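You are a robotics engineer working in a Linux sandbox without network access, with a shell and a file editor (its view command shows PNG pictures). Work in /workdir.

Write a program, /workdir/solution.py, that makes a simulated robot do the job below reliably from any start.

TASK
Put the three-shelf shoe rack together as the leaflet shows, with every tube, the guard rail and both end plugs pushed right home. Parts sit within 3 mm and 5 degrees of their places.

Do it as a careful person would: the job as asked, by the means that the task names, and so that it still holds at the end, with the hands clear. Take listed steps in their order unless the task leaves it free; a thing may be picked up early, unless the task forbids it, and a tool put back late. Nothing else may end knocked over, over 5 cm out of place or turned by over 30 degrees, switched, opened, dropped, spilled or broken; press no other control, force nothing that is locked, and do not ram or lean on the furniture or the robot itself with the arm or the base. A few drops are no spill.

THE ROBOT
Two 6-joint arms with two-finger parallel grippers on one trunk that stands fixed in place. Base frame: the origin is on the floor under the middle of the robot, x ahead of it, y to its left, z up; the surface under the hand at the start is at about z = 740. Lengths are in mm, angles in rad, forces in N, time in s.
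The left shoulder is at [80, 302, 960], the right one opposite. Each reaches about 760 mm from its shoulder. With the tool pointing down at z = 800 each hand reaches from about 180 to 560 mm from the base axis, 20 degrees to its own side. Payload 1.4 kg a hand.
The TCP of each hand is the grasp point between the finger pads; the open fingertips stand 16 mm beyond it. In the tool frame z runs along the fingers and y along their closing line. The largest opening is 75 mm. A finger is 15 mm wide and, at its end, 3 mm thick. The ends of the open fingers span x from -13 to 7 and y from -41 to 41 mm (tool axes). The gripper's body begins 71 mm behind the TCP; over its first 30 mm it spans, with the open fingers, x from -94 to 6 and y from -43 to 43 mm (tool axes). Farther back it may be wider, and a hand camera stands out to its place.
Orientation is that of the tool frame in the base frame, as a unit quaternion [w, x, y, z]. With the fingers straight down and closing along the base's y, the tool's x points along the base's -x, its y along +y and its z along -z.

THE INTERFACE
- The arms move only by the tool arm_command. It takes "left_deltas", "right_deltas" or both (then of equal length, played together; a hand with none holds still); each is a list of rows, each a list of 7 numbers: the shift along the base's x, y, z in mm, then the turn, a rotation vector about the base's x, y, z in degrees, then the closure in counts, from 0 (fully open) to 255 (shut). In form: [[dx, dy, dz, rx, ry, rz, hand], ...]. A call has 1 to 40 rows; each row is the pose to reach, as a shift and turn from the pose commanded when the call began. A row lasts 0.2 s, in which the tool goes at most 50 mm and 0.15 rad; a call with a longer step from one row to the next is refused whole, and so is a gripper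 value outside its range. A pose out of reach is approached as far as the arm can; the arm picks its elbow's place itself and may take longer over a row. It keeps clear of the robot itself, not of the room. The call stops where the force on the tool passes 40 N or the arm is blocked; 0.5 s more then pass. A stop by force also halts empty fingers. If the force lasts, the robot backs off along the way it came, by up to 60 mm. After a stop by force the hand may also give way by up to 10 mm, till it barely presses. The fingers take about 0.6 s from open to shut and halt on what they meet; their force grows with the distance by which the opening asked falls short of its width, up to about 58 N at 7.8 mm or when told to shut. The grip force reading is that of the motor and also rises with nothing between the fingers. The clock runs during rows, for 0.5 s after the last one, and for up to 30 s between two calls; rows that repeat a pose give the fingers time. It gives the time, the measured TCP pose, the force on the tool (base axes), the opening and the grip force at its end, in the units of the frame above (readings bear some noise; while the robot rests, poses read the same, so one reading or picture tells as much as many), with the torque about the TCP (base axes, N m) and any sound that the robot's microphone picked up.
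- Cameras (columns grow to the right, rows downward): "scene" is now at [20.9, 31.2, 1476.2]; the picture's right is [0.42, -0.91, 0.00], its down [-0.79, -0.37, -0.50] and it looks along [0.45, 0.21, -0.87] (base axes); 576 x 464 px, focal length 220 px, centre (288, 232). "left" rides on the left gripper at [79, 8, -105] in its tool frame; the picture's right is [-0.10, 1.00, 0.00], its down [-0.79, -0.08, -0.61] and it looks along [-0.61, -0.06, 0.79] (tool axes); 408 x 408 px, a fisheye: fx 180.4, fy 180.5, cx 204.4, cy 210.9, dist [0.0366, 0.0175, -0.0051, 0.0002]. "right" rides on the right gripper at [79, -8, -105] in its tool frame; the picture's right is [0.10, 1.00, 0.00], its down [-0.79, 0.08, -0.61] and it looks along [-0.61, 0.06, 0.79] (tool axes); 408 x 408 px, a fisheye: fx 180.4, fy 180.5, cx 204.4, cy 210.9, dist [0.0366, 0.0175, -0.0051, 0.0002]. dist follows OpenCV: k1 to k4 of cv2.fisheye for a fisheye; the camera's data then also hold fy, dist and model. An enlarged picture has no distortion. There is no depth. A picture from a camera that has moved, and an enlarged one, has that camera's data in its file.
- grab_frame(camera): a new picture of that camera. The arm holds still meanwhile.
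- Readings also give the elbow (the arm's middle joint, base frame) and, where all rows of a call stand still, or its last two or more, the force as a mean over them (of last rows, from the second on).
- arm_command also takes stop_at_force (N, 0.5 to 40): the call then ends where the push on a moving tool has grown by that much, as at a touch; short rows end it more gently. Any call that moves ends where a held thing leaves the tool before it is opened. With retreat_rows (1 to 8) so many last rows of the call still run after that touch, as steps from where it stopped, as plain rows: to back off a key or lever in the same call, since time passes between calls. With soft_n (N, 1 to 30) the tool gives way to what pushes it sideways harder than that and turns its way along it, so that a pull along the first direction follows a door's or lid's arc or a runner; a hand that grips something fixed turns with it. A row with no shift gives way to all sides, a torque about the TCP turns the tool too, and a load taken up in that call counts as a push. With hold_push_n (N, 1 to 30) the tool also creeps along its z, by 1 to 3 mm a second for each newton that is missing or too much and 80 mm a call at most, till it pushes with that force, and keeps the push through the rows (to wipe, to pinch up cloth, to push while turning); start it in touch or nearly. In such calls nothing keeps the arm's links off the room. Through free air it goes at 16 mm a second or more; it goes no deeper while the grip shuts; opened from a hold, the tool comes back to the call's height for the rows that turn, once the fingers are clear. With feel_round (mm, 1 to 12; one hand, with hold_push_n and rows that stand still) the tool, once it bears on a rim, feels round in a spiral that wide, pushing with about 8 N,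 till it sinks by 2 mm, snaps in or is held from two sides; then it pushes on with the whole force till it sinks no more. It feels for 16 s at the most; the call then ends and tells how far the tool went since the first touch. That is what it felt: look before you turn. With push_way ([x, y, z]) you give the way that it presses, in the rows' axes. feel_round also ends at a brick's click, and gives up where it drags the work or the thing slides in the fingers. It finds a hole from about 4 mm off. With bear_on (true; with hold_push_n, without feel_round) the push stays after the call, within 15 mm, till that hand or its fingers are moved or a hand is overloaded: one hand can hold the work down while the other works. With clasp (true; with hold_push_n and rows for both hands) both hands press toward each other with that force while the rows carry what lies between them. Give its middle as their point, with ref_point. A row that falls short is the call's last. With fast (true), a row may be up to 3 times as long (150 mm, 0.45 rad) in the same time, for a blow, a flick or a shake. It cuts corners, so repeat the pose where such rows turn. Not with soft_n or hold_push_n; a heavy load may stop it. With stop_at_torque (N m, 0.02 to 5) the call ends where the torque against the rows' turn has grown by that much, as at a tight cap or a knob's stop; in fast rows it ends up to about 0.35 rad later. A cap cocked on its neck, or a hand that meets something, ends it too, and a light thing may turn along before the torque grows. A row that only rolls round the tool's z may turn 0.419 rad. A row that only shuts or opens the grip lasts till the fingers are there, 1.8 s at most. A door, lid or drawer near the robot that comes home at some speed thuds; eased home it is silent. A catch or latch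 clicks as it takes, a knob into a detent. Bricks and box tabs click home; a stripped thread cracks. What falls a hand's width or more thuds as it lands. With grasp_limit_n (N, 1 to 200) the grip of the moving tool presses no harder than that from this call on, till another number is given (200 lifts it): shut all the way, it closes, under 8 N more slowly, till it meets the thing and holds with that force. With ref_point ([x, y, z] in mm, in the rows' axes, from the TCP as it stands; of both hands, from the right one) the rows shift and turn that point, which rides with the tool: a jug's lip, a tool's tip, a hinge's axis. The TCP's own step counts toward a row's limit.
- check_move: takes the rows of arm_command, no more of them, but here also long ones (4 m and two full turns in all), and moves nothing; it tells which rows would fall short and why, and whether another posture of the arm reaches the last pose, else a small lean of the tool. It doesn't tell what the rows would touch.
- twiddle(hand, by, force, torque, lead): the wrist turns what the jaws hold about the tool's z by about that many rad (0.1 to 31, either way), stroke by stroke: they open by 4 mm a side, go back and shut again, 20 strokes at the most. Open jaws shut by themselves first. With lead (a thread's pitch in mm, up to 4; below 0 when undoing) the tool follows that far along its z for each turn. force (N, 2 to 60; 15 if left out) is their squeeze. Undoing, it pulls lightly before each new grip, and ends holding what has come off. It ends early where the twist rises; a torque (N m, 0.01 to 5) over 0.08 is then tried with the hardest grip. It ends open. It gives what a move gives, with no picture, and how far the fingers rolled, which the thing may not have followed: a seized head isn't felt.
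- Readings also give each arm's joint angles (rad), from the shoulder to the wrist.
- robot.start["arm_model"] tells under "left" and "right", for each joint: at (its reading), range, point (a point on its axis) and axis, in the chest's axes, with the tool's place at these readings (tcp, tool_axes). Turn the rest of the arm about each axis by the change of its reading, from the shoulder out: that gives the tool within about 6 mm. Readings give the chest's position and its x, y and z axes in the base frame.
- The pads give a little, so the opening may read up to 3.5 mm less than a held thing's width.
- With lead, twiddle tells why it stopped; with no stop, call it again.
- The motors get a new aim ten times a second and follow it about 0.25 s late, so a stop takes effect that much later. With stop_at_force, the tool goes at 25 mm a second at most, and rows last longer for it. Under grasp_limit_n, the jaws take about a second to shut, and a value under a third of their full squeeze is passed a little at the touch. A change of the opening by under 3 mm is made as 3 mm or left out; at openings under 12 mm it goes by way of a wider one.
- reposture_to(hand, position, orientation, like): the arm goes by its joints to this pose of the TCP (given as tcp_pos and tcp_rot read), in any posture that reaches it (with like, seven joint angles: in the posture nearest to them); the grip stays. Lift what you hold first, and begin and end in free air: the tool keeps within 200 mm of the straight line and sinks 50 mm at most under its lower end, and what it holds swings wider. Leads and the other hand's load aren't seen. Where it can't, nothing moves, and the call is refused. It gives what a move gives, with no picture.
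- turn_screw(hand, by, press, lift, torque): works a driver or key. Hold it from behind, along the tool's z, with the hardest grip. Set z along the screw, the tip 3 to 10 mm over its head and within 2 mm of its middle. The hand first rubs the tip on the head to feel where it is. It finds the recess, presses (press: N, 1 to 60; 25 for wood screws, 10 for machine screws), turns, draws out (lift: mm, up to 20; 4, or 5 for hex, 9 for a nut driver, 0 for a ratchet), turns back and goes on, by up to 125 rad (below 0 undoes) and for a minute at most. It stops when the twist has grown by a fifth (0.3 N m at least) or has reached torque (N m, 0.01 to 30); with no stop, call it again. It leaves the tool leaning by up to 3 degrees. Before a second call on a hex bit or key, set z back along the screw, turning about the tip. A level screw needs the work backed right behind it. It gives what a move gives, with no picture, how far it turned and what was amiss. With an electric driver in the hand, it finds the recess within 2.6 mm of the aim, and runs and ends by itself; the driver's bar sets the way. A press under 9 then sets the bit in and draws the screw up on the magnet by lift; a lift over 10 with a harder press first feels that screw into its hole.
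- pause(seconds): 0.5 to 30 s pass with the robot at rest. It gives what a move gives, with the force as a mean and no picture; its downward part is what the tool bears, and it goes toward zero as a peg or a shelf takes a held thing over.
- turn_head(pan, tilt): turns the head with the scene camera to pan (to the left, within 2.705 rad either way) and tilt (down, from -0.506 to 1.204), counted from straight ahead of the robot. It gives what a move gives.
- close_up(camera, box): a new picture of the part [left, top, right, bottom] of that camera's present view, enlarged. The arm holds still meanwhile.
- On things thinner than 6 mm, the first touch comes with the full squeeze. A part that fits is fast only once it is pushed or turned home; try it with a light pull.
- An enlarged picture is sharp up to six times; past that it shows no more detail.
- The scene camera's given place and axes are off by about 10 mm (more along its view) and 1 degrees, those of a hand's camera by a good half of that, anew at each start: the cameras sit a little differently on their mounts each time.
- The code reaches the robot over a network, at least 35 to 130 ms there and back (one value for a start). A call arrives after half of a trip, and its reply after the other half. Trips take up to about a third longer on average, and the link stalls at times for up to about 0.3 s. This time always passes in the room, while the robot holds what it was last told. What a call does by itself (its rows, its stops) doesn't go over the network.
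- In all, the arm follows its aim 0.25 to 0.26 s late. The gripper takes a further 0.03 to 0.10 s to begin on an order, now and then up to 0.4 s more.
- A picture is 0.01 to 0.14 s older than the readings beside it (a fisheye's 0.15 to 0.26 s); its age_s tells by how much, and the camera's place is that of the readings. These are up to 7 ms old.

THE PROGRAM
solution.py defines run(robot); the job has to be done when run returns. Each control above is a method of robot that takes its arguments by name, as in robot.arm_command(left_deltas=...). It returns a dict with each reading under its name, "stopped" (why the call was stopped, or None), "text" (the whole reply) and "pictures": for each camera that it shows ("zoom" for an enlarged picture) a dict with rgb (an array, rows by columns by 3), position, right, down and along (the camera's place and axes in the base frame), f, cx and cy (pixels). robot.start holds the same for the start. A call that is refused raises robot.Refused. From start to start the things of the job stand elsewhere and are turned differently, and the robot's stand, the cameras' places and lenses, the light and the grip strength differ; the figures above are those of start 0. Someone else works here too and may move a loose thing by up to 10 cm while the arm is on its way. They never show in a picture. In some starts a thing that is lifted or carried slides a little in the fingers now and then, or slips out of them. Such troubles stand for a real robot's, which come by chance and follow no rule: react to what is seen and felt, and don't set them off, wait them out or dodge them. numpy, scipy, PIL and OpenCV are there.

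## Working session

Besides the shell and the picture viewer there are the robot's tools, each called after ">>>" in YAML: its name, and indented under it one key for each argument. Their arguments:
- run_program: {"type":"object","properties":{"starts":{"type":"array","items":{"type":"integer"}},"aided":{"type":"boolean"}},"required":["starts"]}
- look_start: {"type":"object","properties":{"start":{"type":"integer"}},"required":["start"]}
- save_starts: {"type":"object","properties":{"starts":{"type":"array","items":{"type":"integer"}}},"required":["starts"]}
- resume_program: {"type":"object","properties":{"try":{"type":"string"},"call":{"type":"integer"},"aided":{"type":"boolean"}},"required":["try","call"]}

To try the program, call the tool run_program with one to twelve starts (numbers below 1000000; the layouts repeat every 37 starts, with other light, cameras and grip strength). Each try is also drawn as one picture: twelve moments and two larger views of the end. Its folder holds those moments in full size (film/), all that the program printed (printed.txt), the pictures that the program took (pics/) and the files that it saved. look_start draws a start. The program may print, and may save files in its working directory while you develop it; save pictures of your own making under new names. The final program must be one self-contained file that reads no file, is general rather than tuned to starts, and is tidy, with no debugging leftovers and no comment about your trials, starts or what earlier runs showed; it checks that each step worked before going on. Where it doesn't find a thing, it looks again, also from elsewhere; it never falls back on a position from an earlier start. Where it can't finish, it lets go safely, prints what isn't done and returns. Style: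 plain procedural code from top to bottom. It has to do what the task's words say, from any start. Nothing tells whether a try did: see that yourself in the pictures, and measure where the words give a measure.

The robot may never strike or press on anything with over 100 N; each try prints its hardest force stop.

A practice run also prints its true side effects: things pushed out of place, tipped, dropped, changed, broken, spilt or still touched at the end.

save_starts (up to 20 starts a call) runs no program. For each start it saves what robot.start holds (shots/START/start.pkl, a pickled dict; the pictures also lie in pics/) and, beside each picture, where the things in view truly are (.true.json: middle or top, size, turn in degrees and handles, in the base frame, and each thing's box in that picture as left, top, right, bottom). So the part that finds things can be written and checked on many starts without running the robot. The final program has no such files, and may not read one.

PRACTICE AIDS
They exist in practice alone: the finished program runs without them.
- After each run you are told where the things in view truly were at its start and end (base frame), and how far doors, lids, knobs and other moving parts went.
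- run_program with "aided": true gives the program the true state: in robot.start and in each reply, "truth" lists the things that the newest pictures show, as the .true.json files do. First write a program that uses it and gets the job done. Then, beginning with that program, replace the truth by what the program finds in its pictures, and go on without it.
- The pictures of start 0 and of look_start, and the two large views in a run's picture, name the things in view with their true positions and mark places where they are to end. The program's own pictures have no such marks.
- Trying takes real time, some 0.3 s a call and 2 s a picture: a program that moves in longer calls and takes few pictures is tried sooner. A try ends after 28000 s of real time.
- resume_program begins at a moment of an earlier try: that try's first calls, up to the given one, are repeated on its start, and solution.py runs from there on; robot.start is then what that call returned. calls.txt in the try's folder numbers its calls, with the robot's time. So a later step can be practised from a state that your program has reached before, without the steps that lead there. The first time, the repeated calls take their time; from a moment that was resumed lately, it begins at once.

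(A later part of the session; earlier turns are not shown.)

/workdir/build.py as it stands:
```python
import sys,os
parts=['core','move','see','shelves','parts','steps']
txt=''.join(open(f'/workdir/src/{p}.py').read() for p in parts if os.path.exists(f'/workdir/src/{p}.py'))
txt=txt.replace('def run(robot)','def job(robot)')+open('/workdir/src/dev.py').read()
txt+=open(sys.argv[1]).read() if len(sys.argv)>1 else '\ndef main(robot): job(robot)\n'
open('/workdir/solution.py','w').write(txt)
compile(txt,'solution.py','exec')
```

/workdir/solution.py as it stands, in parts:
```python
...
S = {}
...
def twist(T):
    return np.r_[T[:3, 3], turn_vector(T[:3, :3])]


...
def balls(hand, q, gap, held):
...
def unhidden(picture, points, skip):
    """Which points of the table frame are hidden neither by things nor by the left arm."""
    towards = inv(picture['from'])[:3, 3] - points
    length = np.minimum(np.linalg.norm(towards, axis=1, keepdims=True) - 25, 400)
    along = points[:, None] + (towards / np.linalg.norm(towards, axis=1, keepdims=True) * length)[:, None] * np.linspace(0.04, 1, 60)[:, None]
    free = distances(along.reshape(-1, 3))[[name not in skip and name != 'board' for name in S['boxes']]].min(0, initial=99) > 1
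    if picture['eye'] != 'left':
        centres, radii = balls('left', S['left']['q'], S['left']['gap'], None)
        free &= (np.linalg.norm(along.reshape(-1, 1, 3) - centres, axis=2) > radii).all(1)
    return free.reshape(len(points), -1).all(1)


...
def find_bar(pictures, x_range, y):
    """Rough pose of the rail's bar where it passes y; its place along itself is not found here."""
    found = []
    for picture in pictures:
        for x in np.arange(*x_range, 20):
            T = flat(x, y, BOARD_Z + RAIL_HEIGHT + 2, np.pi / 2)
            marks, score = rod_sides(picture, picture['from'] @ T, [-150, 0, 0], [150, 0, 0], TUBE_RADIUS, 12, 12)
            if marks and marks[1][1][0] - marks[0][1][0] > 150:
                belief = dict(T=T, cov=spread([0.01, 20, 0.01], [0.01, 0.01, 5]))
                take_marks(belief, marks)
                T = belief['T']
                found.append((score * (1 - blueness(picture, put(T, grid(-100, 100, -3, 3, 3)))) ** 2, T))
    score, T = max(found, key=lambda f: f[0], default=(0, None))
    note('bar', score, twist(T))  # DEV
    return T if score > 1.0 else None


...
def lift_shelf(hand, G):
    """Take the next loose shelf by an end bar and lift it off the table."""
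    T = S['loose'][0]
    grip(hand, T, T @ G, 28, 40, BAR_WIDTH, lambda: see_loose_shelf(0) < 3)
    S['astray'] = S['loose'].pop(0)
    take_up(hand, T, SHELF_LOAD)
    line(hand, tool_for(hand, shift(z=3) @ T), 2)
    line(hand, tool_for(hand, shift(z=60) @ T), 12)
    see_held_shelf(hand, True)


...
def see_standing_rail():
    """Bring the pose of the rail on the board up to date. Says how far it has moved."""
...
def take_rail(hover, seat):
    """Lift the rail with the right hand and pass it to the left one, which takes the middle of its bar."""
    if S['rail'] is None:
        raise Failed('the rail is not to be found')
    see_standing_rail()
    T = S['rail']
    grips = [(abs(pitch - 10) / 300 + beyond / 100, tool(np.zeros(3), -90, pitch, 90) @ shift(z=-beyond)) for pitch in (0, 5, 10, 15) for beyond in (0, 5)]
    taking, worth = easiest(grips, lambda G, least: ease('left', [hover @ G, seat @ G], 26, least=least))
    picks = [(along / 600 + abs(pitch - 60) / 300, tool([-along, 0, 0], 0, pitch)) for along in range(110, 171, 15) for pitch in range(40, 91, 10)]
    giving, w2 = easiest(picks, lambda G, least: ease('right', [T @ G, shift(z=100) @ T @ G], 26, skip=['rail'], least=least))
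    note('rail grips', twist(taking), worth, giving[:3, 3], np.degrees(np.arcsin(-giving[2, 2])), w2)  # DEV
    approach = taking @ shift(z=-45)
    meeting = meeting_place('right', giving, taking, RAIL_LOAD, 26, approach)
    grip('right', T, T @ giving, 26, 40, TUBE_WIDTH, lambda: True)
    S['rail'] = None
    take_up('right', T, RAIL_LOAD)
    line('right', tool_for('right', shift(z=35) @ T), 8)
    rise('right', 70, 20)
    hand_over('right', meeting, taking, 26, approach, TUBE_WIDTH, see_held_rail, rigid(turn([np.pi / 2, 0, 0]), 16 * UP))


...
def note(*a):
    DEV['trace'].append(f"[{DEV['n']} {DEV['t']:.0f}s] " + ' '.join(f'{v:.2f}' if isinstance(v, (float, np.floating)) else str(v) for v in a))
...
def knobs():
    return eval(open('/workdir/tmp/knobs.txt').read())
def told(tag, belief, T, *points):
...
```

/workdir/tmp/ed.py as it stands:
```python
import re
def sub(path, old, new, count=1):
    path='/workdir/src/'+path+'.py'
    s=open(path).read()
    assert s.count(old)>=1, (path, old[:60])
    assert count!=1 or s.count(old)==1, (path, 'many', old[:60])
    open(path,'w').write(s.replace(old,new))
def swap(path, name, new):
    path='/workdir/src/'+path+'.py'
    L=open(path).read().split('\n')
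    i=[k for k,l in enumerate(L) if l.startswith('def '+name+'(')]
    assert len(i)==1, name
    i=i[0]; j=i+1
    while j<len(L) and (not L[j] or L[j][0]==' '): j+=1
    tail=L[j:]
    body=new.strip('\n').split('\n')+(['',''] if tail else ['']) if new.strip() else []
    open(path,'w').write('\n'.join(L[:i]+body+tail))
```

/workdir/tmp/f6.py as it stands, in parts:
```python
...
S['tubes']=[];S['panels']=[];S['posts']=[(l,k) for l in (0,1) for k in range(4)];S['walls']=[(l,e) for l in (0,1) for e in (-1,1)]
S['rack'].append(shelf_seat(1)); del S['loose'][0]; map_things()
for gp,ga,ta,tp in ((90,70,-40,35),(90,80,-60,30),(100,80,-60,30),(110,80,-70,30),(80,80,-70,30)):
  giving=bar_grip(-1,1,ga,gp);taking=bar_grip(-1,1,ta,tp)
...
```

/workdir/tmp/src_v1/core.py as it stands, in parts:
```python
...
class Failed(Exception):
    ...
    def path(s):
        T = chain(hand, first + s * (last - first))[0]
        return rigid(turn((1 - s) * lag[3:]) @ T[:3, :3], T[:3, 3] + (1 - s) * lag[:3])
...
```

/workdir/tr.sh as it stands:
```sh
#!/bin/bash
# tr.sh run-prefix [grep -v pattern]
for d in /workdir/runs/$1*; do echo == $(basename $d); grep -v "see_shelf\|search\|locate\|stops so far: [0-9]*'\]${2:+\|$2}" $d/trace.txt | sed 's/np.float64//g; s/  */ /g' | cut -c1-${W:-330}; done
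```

```bash
cd /workdir; cat > tmp/p2.py <<'E'
import sys; sys.path.insert(0,'/workdir/tmp')
from ed import *
sub('steps',"    S['astray'] = S['loose'].pop(0)\n","    del S['loose'][0]\n")
sub('parts',"note('bar', score, twist(T))","note('bar', score, None if T is None else twist(T))")
sub('parts','''    if picture['eye'] != 'left':
        centres, radii = balls('left', S['left']['q'], S['left']['gap'], None)
''','''    for hand in {'left', 'right'} - {picture['eye']}:
        centres, radii = balls(hand, S[hand]['q'], S[hand]['gap'], None)
''')
sub('parts','hidden neither by things nor by the left arm','hidden neither by things nor by an arm')
sub('steps',"TUBE_WIDTH, lambda: True)","TUBE_WIDTH, lambda: see_standing_rail() < 5)")
E
python3 tmp/p2.py && python3 build.py && cat > tmp/lint.py <<'E'
import ast,builtins,sys
src=open(sys.argv[1] if len(sys.argv)>1 else '/workdir/solution.py').read()
t=ast.parse(src)
import symtable
top=symtable.symtable(src,'s','exec')
g={s.get_name() for s in top.get_symbols() if s.is_assigned() or s.is_imported() or s.is_namespace()}
used=set()
def walk(tb):
    for s in tb.get_symbols():
        if s.is_referenced() and (s.is_global() or tb is top): 
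            used.add(s.get_name())
            if s.get_name() not in g and not hasattr(builtins,s.get_name()): print('undefined',s.get_name(),'in',tb.get_name())
        if tb is not top and s.is_local() and not s.is_referenced() and s.get_name() not in ('_',) and not any(s.get_name() in [x.get_name() for x in allsyms(c)] for c in tb.get_children()) and not s.get_name().startswith('.'): print('unused local',s.get_name(),'in',tb.get_name())
    for c in tb.get_children(): walk(c)
def allsyms(tb):
    return list(tb.get_symbols())+[s for c in tb.get_children() for s in allsyms(c)]
walk(top)
print('unused globals',sorted(g-used))
E
python3 tmp/lint.py
```

```text
unused local axes in own_weight
unused local centres in own_weight
unused local weights in own_weight
unused local hand in paced
unused local path in paced
unused local skip in clearance
unused local inward in detours
unused local skip in in_sight
unused local way in draw_away
unused local x in lambda
unused local x in lambda
unused local x in lambda
unused local x in lambda
unused local skip in unhidden
unused local seen in see_mouth
unused local allowed in find_tubes
unused local x0 in find_plugs
unused local x1 in find_plugs
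unused local y0 in find_plugs
unused local y1 in find_plugs
unused local kind in named
unused local R in park
unused local x0 in board_pictures
unused local x1 in board_pictures
unused local y in board_pictures
unused local sd in learn_arms
unused local point in press_on
unused local rest in hand_over
unused local spare in hand_over
unused local depth in tube_seating
unused local pitch in tube_seating
unused local top in tube_seating
unused local out in tube_seating
unused local view in tube_seating
unused local skip in see_standing_panel
unused local wanted in plan_panel
unused local grips in plan_panel
unused local pitch in plug_seating
unused local out in plug_seating
unused local view in plug_seating
unused local name in truth
unused globals ['_copy', 'go_on', 'knobs', 'run', 'state', 'tr', 'trt']
```

>>> run_program:
  starts: [39,53,49,42]
  aided: true

```text
start 39: the program ran to its end; ended at 978 s after 598 calls; force stops 0; side effects: none; picture: runs/041_start39/film.png
truly, at the start (base frame, mm): printed rack shelf middle [595.0, 340.0, 759.0], turned -90.0 degrees; printed rack shelf middle [528.0, 770.0, 759.0], turned 6.0 degrees; printed rack shelf middle [500.0, -70.0, 759.0], turned 0.0 degrees; upright rack tube middle [359.0, 294.0, 833.0], turned -90.0 degrees; upright rack tube middle [359.0, 243.0, 833.0], turned -90.0 degrees; upright rack tube middle [359.0, 191.0, 833.0], turned -90.0 degrees; upright rack tube middle [359.0, 138.0, 833.0], turned -90.0 degrees; upright rack tube middle [415.0, 294.0, 833.0], turned -90.0 degrees; upright rack tube middle [415.0, 242.0, 833.0], turned -90.0 degrees; upright rack tube middle [415.0, 191.0, 833.0], turned -90.0 degrees; upright rack tube middle [415.0, 138.0, 833.0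], turned -90.0 degrees; stiff rack panel middle [309.0, 465.0, 812.0], turned -90.0 degrees; stiff rack panel middle [346.0, 465.0, 812.0], turned -90.0 degrees; stiff rack panel middle [383.0, 465.0, 812.0], turned -90.0 degrees; stiff rack panel middle [420.0, 465.0, 812.0], turned -90.0 degrees; rack end plug middle [309.0, 260.0, 766.0], turned -90.0 degrees
truly, at the end (base frame, mm): printed rack shelf middle [572.0, 295.0, 759.0], turned -91.0 degrees; printed rack shelf middle [573.0, 295.0, 926.0], turned -91.0 degrees; printed rack shelf middle [573.0, 295.0, 1093.0], turned -91.0 degrees; upright rack tube middle [684.0, 82.0, 1009.0], turned -122.0 degrees; stiff rack panel middle [575.0, 506.0, 839.0], turned 179.0 degrees; stiff rack panel middle [575.0, 507.0, 1006.0], turned 179.0 degrees; stiff rack panel middle [571.0, 76.0, 1006.0], turned 176.0 degrees; stiff rack panel middle [570.0, 83.0, 839.0], turned 179.0 degrees; rack end plug middle [382.0, 97.0, 759.0], turned -97.0 degrees; rack end plug middle [461.0, 508.0, 1110.0], turned -35.0 degrees; bent guard rail middle [686.0, 294.0, 1134.0], turned -91.0 degrees; small red t-shirt middle [471.0, -315.0, 776.0], its own corners (two of the hem, then the upper outer ends) [[475.0, -394.0, 745.0], [467.0, -322.0, 745.0], [569.0, -266.0, 745.0], [394.0, -370.0, 745.0]], the middle of its top edge [494.0, -231.0, 749.0], 20% lying open; washing basket middle [480.0, -318.0, 785.0], turned 0.0 degrees
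The rack is put together.

start 53: the program ran to its end; ended at 431 s after 336 calls; force stops 0; side effects: none; picture: runs/041_start53/film.png
truly, at the start (base frame, mm): printed rack shelf middle [551.0, 353.0, 759.0], turned -93.0 degrees; printed rack shelf middle [479.0, 768.0, 759.0], turned -3.0 degrees; printed rack shelf middle [452.0, -65.0, 759.0], turned 0.0 degrees; upright rack tube middle [309.0, 295.0, 833.0], turned -90.0 degrees; upright rack tube middle [309.0, 243.0, 833.0], turned -90.0 degrees; upright rack tube middle [309.0, 191.0, 833.0], turned -90.0 degrees; upright rack tube middle [309.0, 139.0, 833.0], turned -90.0 degrees; upright rack tube middle [365.0, 294.0, 833.0], turned -90.0 degrees; upright rack tube middle [365.0, 243.0, 833.0], turned -90.0 degrees; upright rack tube middle [365.0, 191.0, 833.0], turned -90.0 degrees; upright rack tube middle [365.0, 138.0, 833.0], turned -90.0 degrees; stiff rack panel middle [260.0, 465.0, 813.0], turned -86.0 degrees; stiff rack panel middle [295.0, 465.0, 812.0], turned -90.0 degrees; stiff rack panel middle [333.0, 465.0, 812.0], turned -90.0 degrees; stiff rack panel middle [370.0, 465.0, 812.0], turned -90.0 degrees; rack end plug middle [259.0, 260.0, 766.0], turned -90.0 degrees
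truly, at the end (base frame, mm): printed rack shelf middle [553.0, 292.0, 759.0], turned -90.0 degrees; printed rack shelf middle [479.0, 768.0, 759.0], turned -3.0 degrees; printed rack shelf middle [452.0, -65.0, 759.0], turned 0.0 degrees; upright rack tube middle [668.0, 81.0, 842.0], turned -120.0 degrees; upright rack tube middle [667.0, 503.0, 842.0], turned -71.0 degrees; upright rack tube middle [309.0, 191.0, 833.0], turned -90.0 degrees; upright rack tube middle [309.0, 139.0, 833.0], turned -90.0 degrees; upright rack tube middle [440.0, 80.0, 842.0], turned -104.0 degrees; upright rack tube middle [440.0, 503.0, 842.0], turned -48.0 degrees; upright rack tube middle [365.0, 191.0, 833.0], turned -90.0 degrees; upright rack tube middle [365.0, 139.0, 833.0], turned -90.0 degrees; stiff rack panel middle [268.0, 466.0, 812.0], turned -85.0 degrees; stiff rack panel middle [295.0, 466.0, 812.0], turned -90.0 degrees; stiff rack panel middle [333.0, 465.0, 812.0], turned -90.0 degrees; stiff rack panel middle [554.0, 80.0, 839.0], turned -180.0 degrees; rack end plug middle [259.0, 260.0, 766.0], turned -90.0 degrees
Stopped, as the fingers do not get hold of a part. Not done: the lower panels, the middle shelf, the upper tubes, the upper panels, the top shelf, the guard rail, the end plugs.

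start 49: the program ran to its end; ended at 798 s after 523 calls; force stops 0; side effects: none; picture: runs/041_start49/film.png
truly, at the start (base frame, mm): printed rack shelf middle [664.0, 364.0, 759.0], turned -88.0 degrees; printed rack shelf middle [555.0, 771.0, 759.0], turned 2.0 degrees; printed rack shelf middle [536.0, -66.0, 759.0], turned -1.0 degrees; upright rack tube middle [411.0, 291.0, 833.0], turned -91.0 degrees; upright rack tube middle [410.0, 240.0, 833.0], turned -91.0 degrees; upright rack tube middle [409.0, 188.0, 833.0], turned -91.0 degrees; upright rack tube middle [408.0, 135.0, 833.0], turned -91.0 degrees; upright rack tube middle [467.0, 290.0, 833.0], turned -91.0 degrees; upright rack tube middle [466.0, 238.0, 833.0], turned -91.0 degrees; upright rack tube middle [465.0, 186.0, 833.0], turned -91.0 degrees; upright rack tube middle [464.0, 134.0, 833.0], turned -91.0 degrees; stiff rack panel middle [365.0, 463.0, 812.0], turned -91.0 degrees; stiff rack panel middle [402.0, 462.0, 812.0], turned -91.0 degrees; stiff rack panel middle [439.0, 461.0, 812.0], turned -91.0 degrees; stiff rack panel middle [476.0, 461.0, 812.0], turned -91.0 degrees; rack end plug middle [361.0, 258.0, 766.0], turned -91.0 degrees
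truly, at the end (base frame, mm): printed rack shelf middle [630.0, 297.0, 759.0], turned -91.0 degrees; printed rack shelf middle [631.0, 298.0, 926.0], turned -91.0 degrees; printed rack shelf middle [536.0, -63.0, 759.0], turned -2.0 degrees; upright rack tube middle [514.0, 88.0, 1009.0], turned -99.0 degrees; upright rack tube middle [741.0, 84.0, 1009.0], turned -127.0 degrees; upright rack tube middle [513.0, 88.0, 842.0], turned -100.0 degrees; upright rack tube middle [522.0, 511.0, 1009.0], turned -63.0 degrees; upright rack tube middle [749.0, 507.0, 1009.0], turned -98.0 degrees; stiff rack panel middle [635.0, 509.0, 839.0], turned 179.0 degrees; stiff rack panel middle [636.0, 509.0, 1006.0], turned 179.0 degrees; stiff rack panel middle [628.0, 86.0, 1006.0], turned 179.0 degrees; stiff rack panel middle [628.0, 86.0, 839.0], turned 179.0 degrees; rack end plug middle [360.0, 258.0, 766.0], turned -91.0 degrees; rack end plug middle [359.0, 178.0, 766.0], turned -91.0 degrees; bent guard rail middle [324.0, 339.0, 792.0], turned -91.0 degrees; small red t-shirt middle [521.0, -315.0, 776.0], its own corners (two of the hem, then the upper outer ends) [[525.0, -394.0, 745.0], [517.0, -322.0, 745.0], [619.0, -266.0, 745.0], [444.0, -370.0, 745.0]], the middle of its top edge [544.0, -231.0, 749.0], 20% lying open
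Stopped, as the fingers do not get hold of a part. Not done: the top shelf, the guard rail, the end plugs.

start 42: the program ran to its end; ended at 870 s after 523 calls; force stops 0; side effects: none; picture: runs/041_start42/film.png
truly, at the start (base frame, mm): printed rack shelf middle [604.0, 359.0, 759.0], turned -86.0 degrees; printed rack shelf middle [482.0, 762.0, 759.0], turned 4.0 degrees; printed rack shelf middle [500.0, -70.0, 759.0], turned 0.0 degrees; upright rack tube middle [363.0, 298.0, 833.0], turned -92.0 degrees; upright rack tube middle [361.0, 246.0, 833.0], turned -92.0 degrees; upright rack tube middle [360.0, 194.0, 833.0], turned -92.0 degrees; upright rack tube middle [358.0, 142.0, 833.0], turned -92.0 degrees; upright rack tube middle [419.0, 296.0, 833.0], turned -92.0 degrees; upright rack tube middle [417.0, 244.0, 833.0], turned -92.0 degrees; upright rack tube middle [416.0, 192.0, 833.0], turned -92.0 degrees; upright rack tube middle [414.0, 140.0, 833.0], turned -92.0 degrees; stiff rack panel middle [318.0, 470.0, 812.0], turned -92.0 degrees; stiff rack panel middle [355.0, 468.0, 812.0], turned -92.0 degrees; stiff rack panel middle [392.0, 467.0, 812.0], turned -92.0 degrees; stiff rack panel middle [429.0, 466.0, 812.0], turned -92.0 degrees; rack end plug middle [312.0, 265.0, 766.0], turned -92.0 degrees
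truly, at the end (base frame, mm): printed rack shelf middle [593.0, 306.0, 759.0], turned -91.0 degrees; printed rack shelf middle [592.0, 305.0, 926.0], turned -91.0 degrees; printed rack shelf middle [591.0, 305.0, 1093.0], turned -91.0 degrees; upright rack tube middle [701.0, 91.0, 1009.0], turned -123.0 degrees; stiff rack panel middle [598.0, 517.0, 839.0], turned 179.0 degrees; stiff rack panel middle [597.0, 517.0, 1006.0], turned 179.0 degrees; stiff rack panel middle [587.0, 94.0, 1006.0], turned 179.0 degrees; stiff rack panel middle [588.0, 94.0, 839.0], turned 179.0 degrees; rack end plug middle [473.0, 96.0, 1110.0], turned -77.0 degrees; rack end plug middle [482.0, 519.0, 1110.0], turned -34.0 degrees; bent guard rail middle [705.0, 302.0, 1134.0], turned -91.0 degrees; small red t-shirt middle [471.0, -315.0, 776.0], its own corners (two of the hem, then the upper outer ends) [[475.0, -394.0, 745.0], [467.0, -322.0, 745.0], [569.0, -266.0, 745.0], [394.0, -370.0, 745.0]], the middle of its top edge [494.0, -231.0, 749.0], 20% lying open; washing basket middle [480.0, -318.0, 785.0], turned 0.0 degrees
The rack is put together.
```

```bash
cd /workdir; for s in 39 53 49 42; do echo == $s; grep "MISHAP\|CHECK\|failed\|  !\|tight" runs/041_start$s/trace.txt | sed 's/np.float64//g; s/  */ /g' | cut -c1-200; done
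```

```text
== 39
[62 81s] CHECK ready at call 62 real 94
[78 106s] CHECK base_shelf at call 78 real 115
[166 244s] CHECK lower_tubes at call 166 real 248
[218 329s] CHECK lower_panels at call 218 real 336
[246 381s] CHECK middle_shelf at call 246 real 397
[351 546s] CHECK upper_tubes at call 351 real 611
[383 597s] MISHAP a part is no longer where it was
[422 650s] CHECK upper_panels at call 422 real 772
[429 666s] grip failed 27.50 [1.02 0.93 7.28]
[431 668s] MISHAP the fingers do not get hold of a part
[481 767s] CHECK top_shelf at call 481 real 953
[523 849s] CHECK guard_rail at call 523 real 1079
[557 900s] ! arm_command None ['heard: thud']
[598 977s] CHECK end_plugs at call 598 real 1312
== 53
[60 81s] CHECK ready at call 60 real 96
[76 106s] CHECK base_shelf at call 76 real 117
[171 252s] CHECK lower_tubes at call 171 real 253
[207 309s] grip failed 26.00 [15.2 0.94 23.3 ]
[209 312s] MISHAP the fingers do not get hold of a part
[232 331s] grip failed 26.00 [18.91 1.63 22.72]
[234 334s] MISHAP the fingers do not get hold of a part
[256 353s] grip failed 26.00 [16.38 1.3 22.27]
[258 356s] MISHAP the fingers do not get hold of a part
[283 379s] grip failed 26.00 [18.31 1.75 22.37]
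[285 381s] MISHAP the fingers do not get hold of a part
[308 402s] grip failed 26.00 [18.45 1.02 22.21]
[310 404s] MISHAP the fingers do not get hold of a part
[333 424s] grip failed 26.00 [18. 1.17 22.61]
[335 427s] MISHAP the fingers do not get hold of a part
== 49
[61 80s] CHECK ready at call 61 real 91
[77 108s] CHECK base_shelf at call 77 real 112
[173 261s] CHECK lower_tubes at call 173 real 251
[228 353s] CHECK lower_panels at call 228 real 348
[256 404s] CHECK middle_shelf at call 256 real 403
[300 477s] tight route [0, 0, 0, 0] 30 35 1025 [ 9.83 17.96]
[351 557s] CHECK upper_tubes at call 351 real 596
[402 645s] CHECK upper_panels at call 402 real 736
[410 660s] grip failed 28.20 [1.35 0.82 7.8 ]
[412 662s] MISHAP the fingers do not get hold of a part
[433 687s] grip failed 28.20 [1.03 2.09 7.19]
[435 690s] MISHAP the fingers do not get hold of a part
[454 712s] grip failed 28.50 [2.48 1.63 5.35]
[456 715s] MISHAP the fingers do not get hold of a part
[476 738s] grip failed 28.20 [-1.23 0.59 7.39]
[478 741s] MISHAP the fingers do not get hold of a part
[498 764s] grip failed 28.20 [1.63 0.77 7.01]
[500 767s] MISHAP the fingers do not get hold of a part
[520 790s] grip failed 28.20 [-0.13 1.7 8.94]
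[522 793s] MISHAP the fingers do not get hold of a part
== 42
[60 79s] CHECK ready at call 60 real 92
[76 103s] CHECK base_shelf at call 76 real 111
[171 247s] CHECK lower_tubes at call 171 real 247
[229 341s] CHECK lower_panels at call 229 real 344
[252 386s] CHECK middle_shelf at call 252 real 399
[339 524s] CHECK upper_tubes at call 339 real 571
[388 608s] CHECK upper_panels at call 388 real 711
[425 693s] CHECK top_shelf at call 425 real 834
[467 774s] CHECK guard_rail at call 467 real 957
[523 870s] CHECK end_plugs at call 523 real 1118
```

```bash
cd /workdir; W=260 ./tr.sh 041_start39 | sed -n '/CHECK upper_tubes/,$p'
```

```text
[351 546s] CHECK upper_tubes at call 351 real 611
[352 546s] post scene mouth 1.00 s0|scene sides 1.5 s5 turn [-0.18 -0.03 -0. ] moved [1.11 0.08 0. ] sd [0.4 0.2 0. ]
[353 546s] post scene mouth 1.00 s0|scene sides 1.9 s6 turn [0.15 0.01 0. ] moved [ 0.61 -0.3 0. ] sd [0.5 0.2 0. ]
[353 546s] plan panel 1 30.00 -15.00 [-117.24 0.84 -11.12] 0.42
[354 546s] standing scene mouth 0.85 s0|scene mouth 0.71 s2|scene sides 1.9 s1 turn [-0.04 0.04 -0.39] moved [-0.02 -0.59 -0.16] sd [0.4 0.4 0.5]
[357 552s] there left sides 1.8 s1|left end 3.2 s0 turn [-0.06 -0.38 0. ] moved [-0.68 1.9 -0.26] sd [1.8 0.6 0.4]
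[366 570s] panel sight 1.00 [-0.02 3.13 0. ]|left sides 1.3 s25 NO|left end 3.0 s0|scene mouth 0.68 s14|scene sides 2.1 s8|scene end 3.3 s5 turn [-0.64 2.12 2.92] moved [0.77 0.05 2.17] sd [2.3 0.4 1.7] moved [ 0.64 11.57 -6.43] sd [2.3 0.8 0.9]
[366 570s] TRUE held panel [-2.45 -4.82 5.56] tilt 1 believed 2.18
[369 574s] panel above [-0.46 0.34 -1.35] [ 0.51 -0.36 14.44]
[370 576s] panel down 6 [-0.56 0.15 -6.62] [-0.22 0.1 0.47]
[371 579s] panel down 25 [ -0.06 -1.32 -26.73] [ 0.35 -2.54 -27.08]
[372 582s] panel seated [ 1.09 -2.39 1.8 0.99 -5.11 5.27]
[374 585s] missed by left [ 0.02 0.19 -4.67] [0.37 0.67 0.15]
[377 590s] blue 0.40
[377 590s] wall scene sides 1.9 s3|scene end 2.9 s0 turn [-0.15 -0.05 0.13] moved [ 0.26 -0.41 1.08] sd [0.9 0.7 1.3]
[378 590s] post scene mouth 1.00 s0|scene sides 1.4 s1 turn [0.05 0.05 0. ] moved [0.05 0.14 0. ] sd [0.4 0.4 0. ]
[379 590s] post scene mouth 1.00 s0|scene sides 1.7 s1 turn [0.03 0.02 0. ] moved [-0.12 0.04 -0. ] sd [0.5 0.4 0. ]
[379 590s] plan panel 0 25.00 -11.00 [-116.55 0.48 -11.84] 0.79
[380 590s] standing scene mouth 0.80 s0|scene mouth 0.69 s0|scene sides 1.9 s2 turn [-0.23 -0.01 -0.01] moved [-0.71 -1.2 -0.05] sd [0.4 0.3 0.5]
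[383 597s] there left sides 1.7 s23 NO turn [0. 0. 0.] moved [0. 0. 0.] sd [2.7 2.7 2.7]
[383 597s] MISHAP a part is no longer where it was
[390 604s] post scene mouth 1.00 s0|scene sides 1.4 s0 turn [0.02 0.02 0. ] moved [0.12 0.27 0. ] sd [0.4 0.4 0. ]
[391 604s] post scene mouth 1.00 s0|scene sides 1.8 s3 turn [0.02 0.01 0. ] moved [ 0.01 0.01 -0. ] sd [0.5 0.4 0. ]
[392 604s] post scene mouth 1.00 s0|scene sides 1.3 s0 turn [-0.06 -0.01 0. ] moved [ 0.87 -0.77 0. ] sd [0.4 0.2 0. ]
[393 604s] post scene mouth 1.00 s1|scene sides 1.9 s9 turn [0.22 0.02 0. ] moved [-0.01 -1.08 -0. ] sd [0.5 0.2 0. ]
[397 604s] tubes [0.89 0.89]
[397 604s] panels [1.93]
[398 604s] post scene mouth 1.00 s0|scene sides 1.5 s4 turn [-0.05 -0.06 -0. ] moved [0.03 0.49 0. ] sd [0.4 0.4 0. ]
[399 604s] post scene mouth 1.00 s0|scene sides 1.7 s1 turn [0.01 0. 0. ] moved [-0.06 0.13 -0. ] sd [0.5 0.4 0. ]
[399 604s] plan panel 0 25.00 -11.00 [-116.55 0.48 -11.84] 0.72
[400 604s] standing scene mouth 0.80 s0|scene mouth 0.68 s0|scene sides 1.9 s2 turn [-0.23 -0.01 0.25] moved [-0.47 -0.58 0.01] sd [0.4 0.3 0.5]
[403 613s] there left sides 1.7 s13|left end 2.9 s12 turn [ 0.43 -0.14 0. ] moved [-1.25 2.01 -8.83] sd [2. 0.6 0.4]
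[411 630s] panel sight 1.00 [ 3.06 -2.47 0. ]|left sides 1.7 s19|left end 3.7 s5|scene mouth 0.47 s- NO|scene sides 2.1 s3|scene sides 1.5 s155 NO|scene end 3.6 s3 turn [ 0.08 -1.47 0.04] moved [ 4.93 -0.12 7.36] sd [0.5 0.5 0.5] moved [ 4.87 -0.05 13.21] sd [
[411 630s] TRUE held panel [-0.55 -1.18 -0.61] tilt 2 believed 1.61
[414 635s] panel above [ 0.55 0.05 -0.11] [-0.76 -1.55 11.01]
[415 637s] panel down 6 [ 0.93 -0.37 -6.63] [ 0.66 -1.13 0.01]
[416 640s] panel down 25 [ 1.05 -0.74 -24.45] [ 0.88 -0.19 -22.78]
[417 642s] panel seated [ 1.68 0.55 1.5 1.65 -0.41 3.96]
[419 646s] missed by left [ 0.34 0.3 -5.27] [-0.67 0.79 0.1 ]
[422 650s] blue 0.17
[422 650s] wall scene sides 2.1 s9|scene end 3.6 s0 turn [ 0.01 -0. 0.06] moved [ 0.39 -0.18 1.73] sd [0.7 0.8 1.1]
[422 650s] CHECK upper_panels at call 422 real 772
[423 650s] fetch [-211.4 78. -7. -2.08 2.08 0.27] 0.85 [-211.4 -60. -7. -1.64 1.64 0.86] 35.00 0.91
[423 650s] meeting [280. -60. 980.] -10.00 0.79
[429 666s] grip failed 27.50 [1.02 0.93 7.28]
[431 668s] MISHAP the fingers do not get hold of a part
[438 677s] post scene mouth 1.00 s0|scene sides 1.1 s10 turn [-0.02 -0.03 -0. ] moved [0.25 0.41 0. ] sd [0.4 0.4 0. ]
[439 677s] post scene mouth 1.00 s0|scene sides 1.1 s2 turn [-0.1 -0.07 -0. ] moved [-0.61 0.16 -0. ] sd [0.5 0.4 0. ]
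[440 677s] post scene mouth 1.00 s0|scene sides 1.3 s1 turn [0.09 0.01 0. ] moved [ 0.59 -1.02 0. ] sd [0.4 0.2 0. ]
[441 677s] post scene mouth 1.00 s1|scene sides 1.9 s9 turn [0.23 0.02 0. ] moved [ 0.01 -1.09 -0. ] sd [0.5 0.2 0. ]
[445 677s] tubes [0.89 0.89]
[445 677s] panels []
[446 677s] fetch [-211.4 78. -7. -2.08 2.08 0.27] 0.85 [-211.4 -60. -7. -1.64 1.64 0.86] 35.00 0.91
[446 677s] meeting [280. -60. 980.] -10.00 0.79
[457 701s] held shelf [-0.3 3.41 -1.86 0.22 0.41 -0.22]
[459 712s] missed by right [ 4.25 30.71 7.54] [ 6.16 -2.9 2.9 ]
[461 713s] held shelf [-3.03 3.59 -6.6 -0.02 1.48 1.1 ]
[465 726s] taking [ 0.3 -0. 1.71]
[468 735s] missed by right [ -4.68 -22.98 -6.31] [-4.73 2.7 -3.09]
[469 738s] missed by right [-2.6 -6.81 0.78] [-1.15 0.58 0.29]
[472 750s] held shelf [-0.9 -1.49 -5.04 1.87 2.18 -0.4 ]
[472 750s] shelf misses [ 0.96 0.83 0.95 0.82 1.22 0.99 1.4 1.18 25.91 33.51 13.56 21.17]
[474 753s] held shelf [-1.12 -0. -1. -0.1 0.11 0.03]
[474 753s] shelf misses [ 0.14 0.13 -0.9 -0.91 0.43 -0.14 0.44 -0.12 1.73 2.81 0.79 1.88]
[477 758s] held shelf [ 0.5 0.4 2.85 -0.13 -0.58 -0.04]
[477 758s] shelf down [-0.33 -0.34 -1.08 -1.09 -0.39 -0.8 -0.38 -0.78 -0.52 0.76 0.06 1.34]
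[479 763s] missed by left [ 0.01 1.88 -4.88] [ 0.28 0.57 -0.07]
[481 767s] shelf sits [-0.8 -0.81 -0.92 -0.92 -0.29 -0.35 -0.29 -0.35 0.01 -0.79 0.4 -0.4 ]
[481 767s] CHECK top_shelf at call 481 real 953
[484 767s] rail stands scene sides 1.6 s21 NO|scene sides 2.0 s3|scene sides 1.4 s1|scene sides 1.6 s1 turn [ 1.89 -0.01 0.12] moved [ 0.64 -0.42 -0.07] sd [0.4 0.3 1. ]
[484 767s] rail grips [0. 0. 0. 1.75 0. 0. ] 1.00 [-140. 0. 0.] 60.00 0.77
[484 767s] meeting [ 360. -20. 1020.] -10.00 0.96
[488 776s] rail stands scene sides 1.5 s5|scene sides 1.9 s1|scene sides 1.1 s4|scene sides 1.4 s3 turn [-0.23 0.03 0.11] moved [ 0.13 0.14 -0.97] sd [0.3 0.4 0.9]
[498 793s] held rail scene sides 1.9 s6|scene sides 2.4 s1|scene end 3.6 s0|scene sides 1.2 s8|scene sides 2.4 s1|scene end 2.9 s2 turn [ 0.97 -0.28 0.05] moved [-1.66 1.68 -1.54] sd [0.4 0.8 1.1] moved [-2.01 1.74 0.49] sd [0.4 0.8 1.2]
[502 807s] taking [-0.09 -0.71 0.85]
[510 827s] held rail scene sides 2.6 s2|scene sides 2.0 s3|scene end 3.1 s2|scene sides 2.5 s4|scene sides 1.8 s11|scene end 3.5 s0 turn [-0.64 -0.95 0.71] moved [ 3.7 3.47 -5.28] sd [0.4 2.4 1.3] moved [-1.6 3.48 1.64] sd [0.4 0.5 0.4]
[510 827s] mouth [-0.02 -0.51 0. ] 0.65
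[510 827s] mouth [-0.53 0.14 0. ] 0.78
[510 827s] rail misses [ 3.56 3.06 6.07 -0.28 3.04 12.05]
[513 829s] held rail scene sides 2.6 s3|scene sides 2.0 s3|scene end 3.1 s4|scene sides 2.5 s2|scene sides 1.8 s42 NO turn [-0.54 -0.93 0.88] moved [ 3.05 3.37 -6.05] sd [1.7 4.8 2. ] moved [-3.45 3.58 0.84] sd [1.7 2.3 1.2]
[513 829s] mouth [0. 0. 0.] 0
[513 829s] mouth [0.12 0.04 0. ] 0.73
[513 829s] rail misses [-0.47 -0.92 -0.04 -0.23 -0.93 -1.54]
[514 832s] rail half [ 0.99 1.46 -7.93 0.65 0.78 -7.01]
[516 838s] rail down [ 2.97 1.47 -20.93 2.02 0.8 -19.98]
[523 849s] guard scene sides 2.6 s2|scene sides 2.0 s2|scene sides 2.3 s4|scene sides 1.9 s5 turn [0.19 0.01 0.02] moved [-0.22 0.11 -0.75] sd [0.2 1. 0.4] moved [-0.34 0.11 -0.84] sd [0.2 0.7 0.4]
[523 849s] CHECK guard_rail at call 523 real 1079
[527 849s] plugs [318.68 275.49 1.9 318.68 194.69 1.89 423.14 357.05 0.87 270.93 550.33 0.86]
[528 849s] plug scene sides 1.8 s8|scene end 3.1 s0 turn [-0. -0. 0.] moved [ 0.1 0.18 -0. ] sd [0.3 0.3 0. ]
[528 849s] plan plug 48 0.93
[531 857s] there left sides 2.1 s3|left end 2.9 s0 turn [-0. 0. -0.] moved [-3.19 -3.01 -0.41] sd [1.3 1.1 1. ]
[538 871s] held plug sight 0.81 [-1.29 -0.54 0. ]|left sides 2.1 s1|left end 2.5 s1 turn [-0.41 -0.5 -0.01] moved [ 0.55 -0.83 1.05] sd [1.5 1.2 0.6]
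[538 871s] TRUE held plug [-4.43 2.9 0.41] tilt 0 believed 1.41
[540 876s] insert [ 0.46 -0.53 -1.17] [ 2.91 -3.15 -1.51]
[542 877s] held plug sight 0.78 [ 1.19 -1.23 0. ]|left sides 1.7 s10|left end 2.5 s0 turn [-0.02 -0.02 -0. ] moved [ 0.11 -0.12 -0.09] sd [1.6 1.3 0.6]
[542 877s] TRUE held plug [-4.81 1.68 0.6 ] tilt 1 believed 1.61
[545 883s] insert [-0.32 0.46 -0.91] [ 2.86 -1.87 -1.89]
[547 885s] held plug sight 0.80 [ 1.36 -1.38 0. ]|left sides 1.8 s1|left end 2.5 s0 turn [-0.28 -0.43 0. ] moved [ 0.4 -0.14 -0.03] sd [1.4 1.2 0.6]
[547 885s] TRUE held plug [-5.3 1.28 1.1 ] tilt 1 believed 2.31
[550 890s] insert [-0.69 -0.23 1.25] [ 6.21 -1.83 -1.96]
[552 892s] held plug sight 0.81 [ 1.44 -1.88 0. ]|left sides 1.8 s15|left end 2.5 s0 turn [-0.01 0.05 -0. ] moved [ 0.04 -0.01 -0.08] sd [1.6 1.3 0.6]
[552 892s] TRUE held plug [-5.34 1.24 1.35] tilt 1 believed 2.42
[555 898s] insert [ 0.12 -0.12 -1.01] [ -3.46 -1.23 -15.23]
[557 900s] ! arm_command None ['heard: thud']
[566 920s] cap scene sides 1.0 s51 NO|scene end 2.8 s0|scene end 1.0 s38 NO turn [ 0. -0. 0.] moved [0.06 0.01 2.14] sd [0.7 0.7 0.7]
[567 920s] plug scene sides 1.7 s8|scene end 3.1 s0 turn [-0. -0. -0.] moved [0.02 1.15 0. ] sd [0.3 0.2 0. ]
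[567 920s] plan plug 48 0.96
[570 926s] there left sides 2.2 s0|left end 3.1 s0 turn [-0. 0. -0.] moved [-1.21 -0.09 -0.41] sd [1.3 1.1 1.1]
[575 938s] held plug sight 0.66 [ 0.35 -2.06 0. ]|left sides 2.4 s2|left end 2.1 s0 turn [-0.09 -0.3 0.03] moved [-0.01 1.28 0.08] sd [1.4 1.2 0.6]
[575 938s] TRUE held plug [ -77.97 -412.08 -379.47] tilt 90 believed 0.64
[578 944s] insert [ 0.38 -0.07 -0.73] [ 3.49 1.47 -0.73]
[580 946s] held plug sight 0.68 [1.62 0.96 0. ]|left sides 2.3 s0|left end 2.2 s0 turn [-0.03 -0.07 0. ] moved [ 0.02 0.21 -0.03] sd [1.4 1.2 0.6]
[580 946s] TRUE held plug [ -78.74 -408.97 -378.77] tilt 90 believed 1.12
[582 950s] insert [ 0.16 0.39 -1.66] [ 3.09 1.19 -1.34]
[584 952s] held plug sight 0.68 [1.36 1.44 0. ]|left sides 2.3 s0|left end 2.2 s0 turn [-0.02 -0.02 -0. ] moved [ 0.04 0.01 -0. ] sd [1.4 1.2 0.6]
[584 952s] TRUE held plug [ -78.12 -408.7 -379.2 ] tilt 90 believed 1.54
[587 958s] insert [ 0.03 0.04 -0.63] [ 4.19 1.58 -14.03]
[598 977s] cap scene sides 2.0 s1|scene end 4.0 s0|scene end 1.3 s43 NO turn [ 0. -0. 0.] moved [ 0.06 -0.02 -0.2 ] sd [0.5 0.5 0.6]
[598 977s] CHECK end_plugs at call 598 real 1312
```

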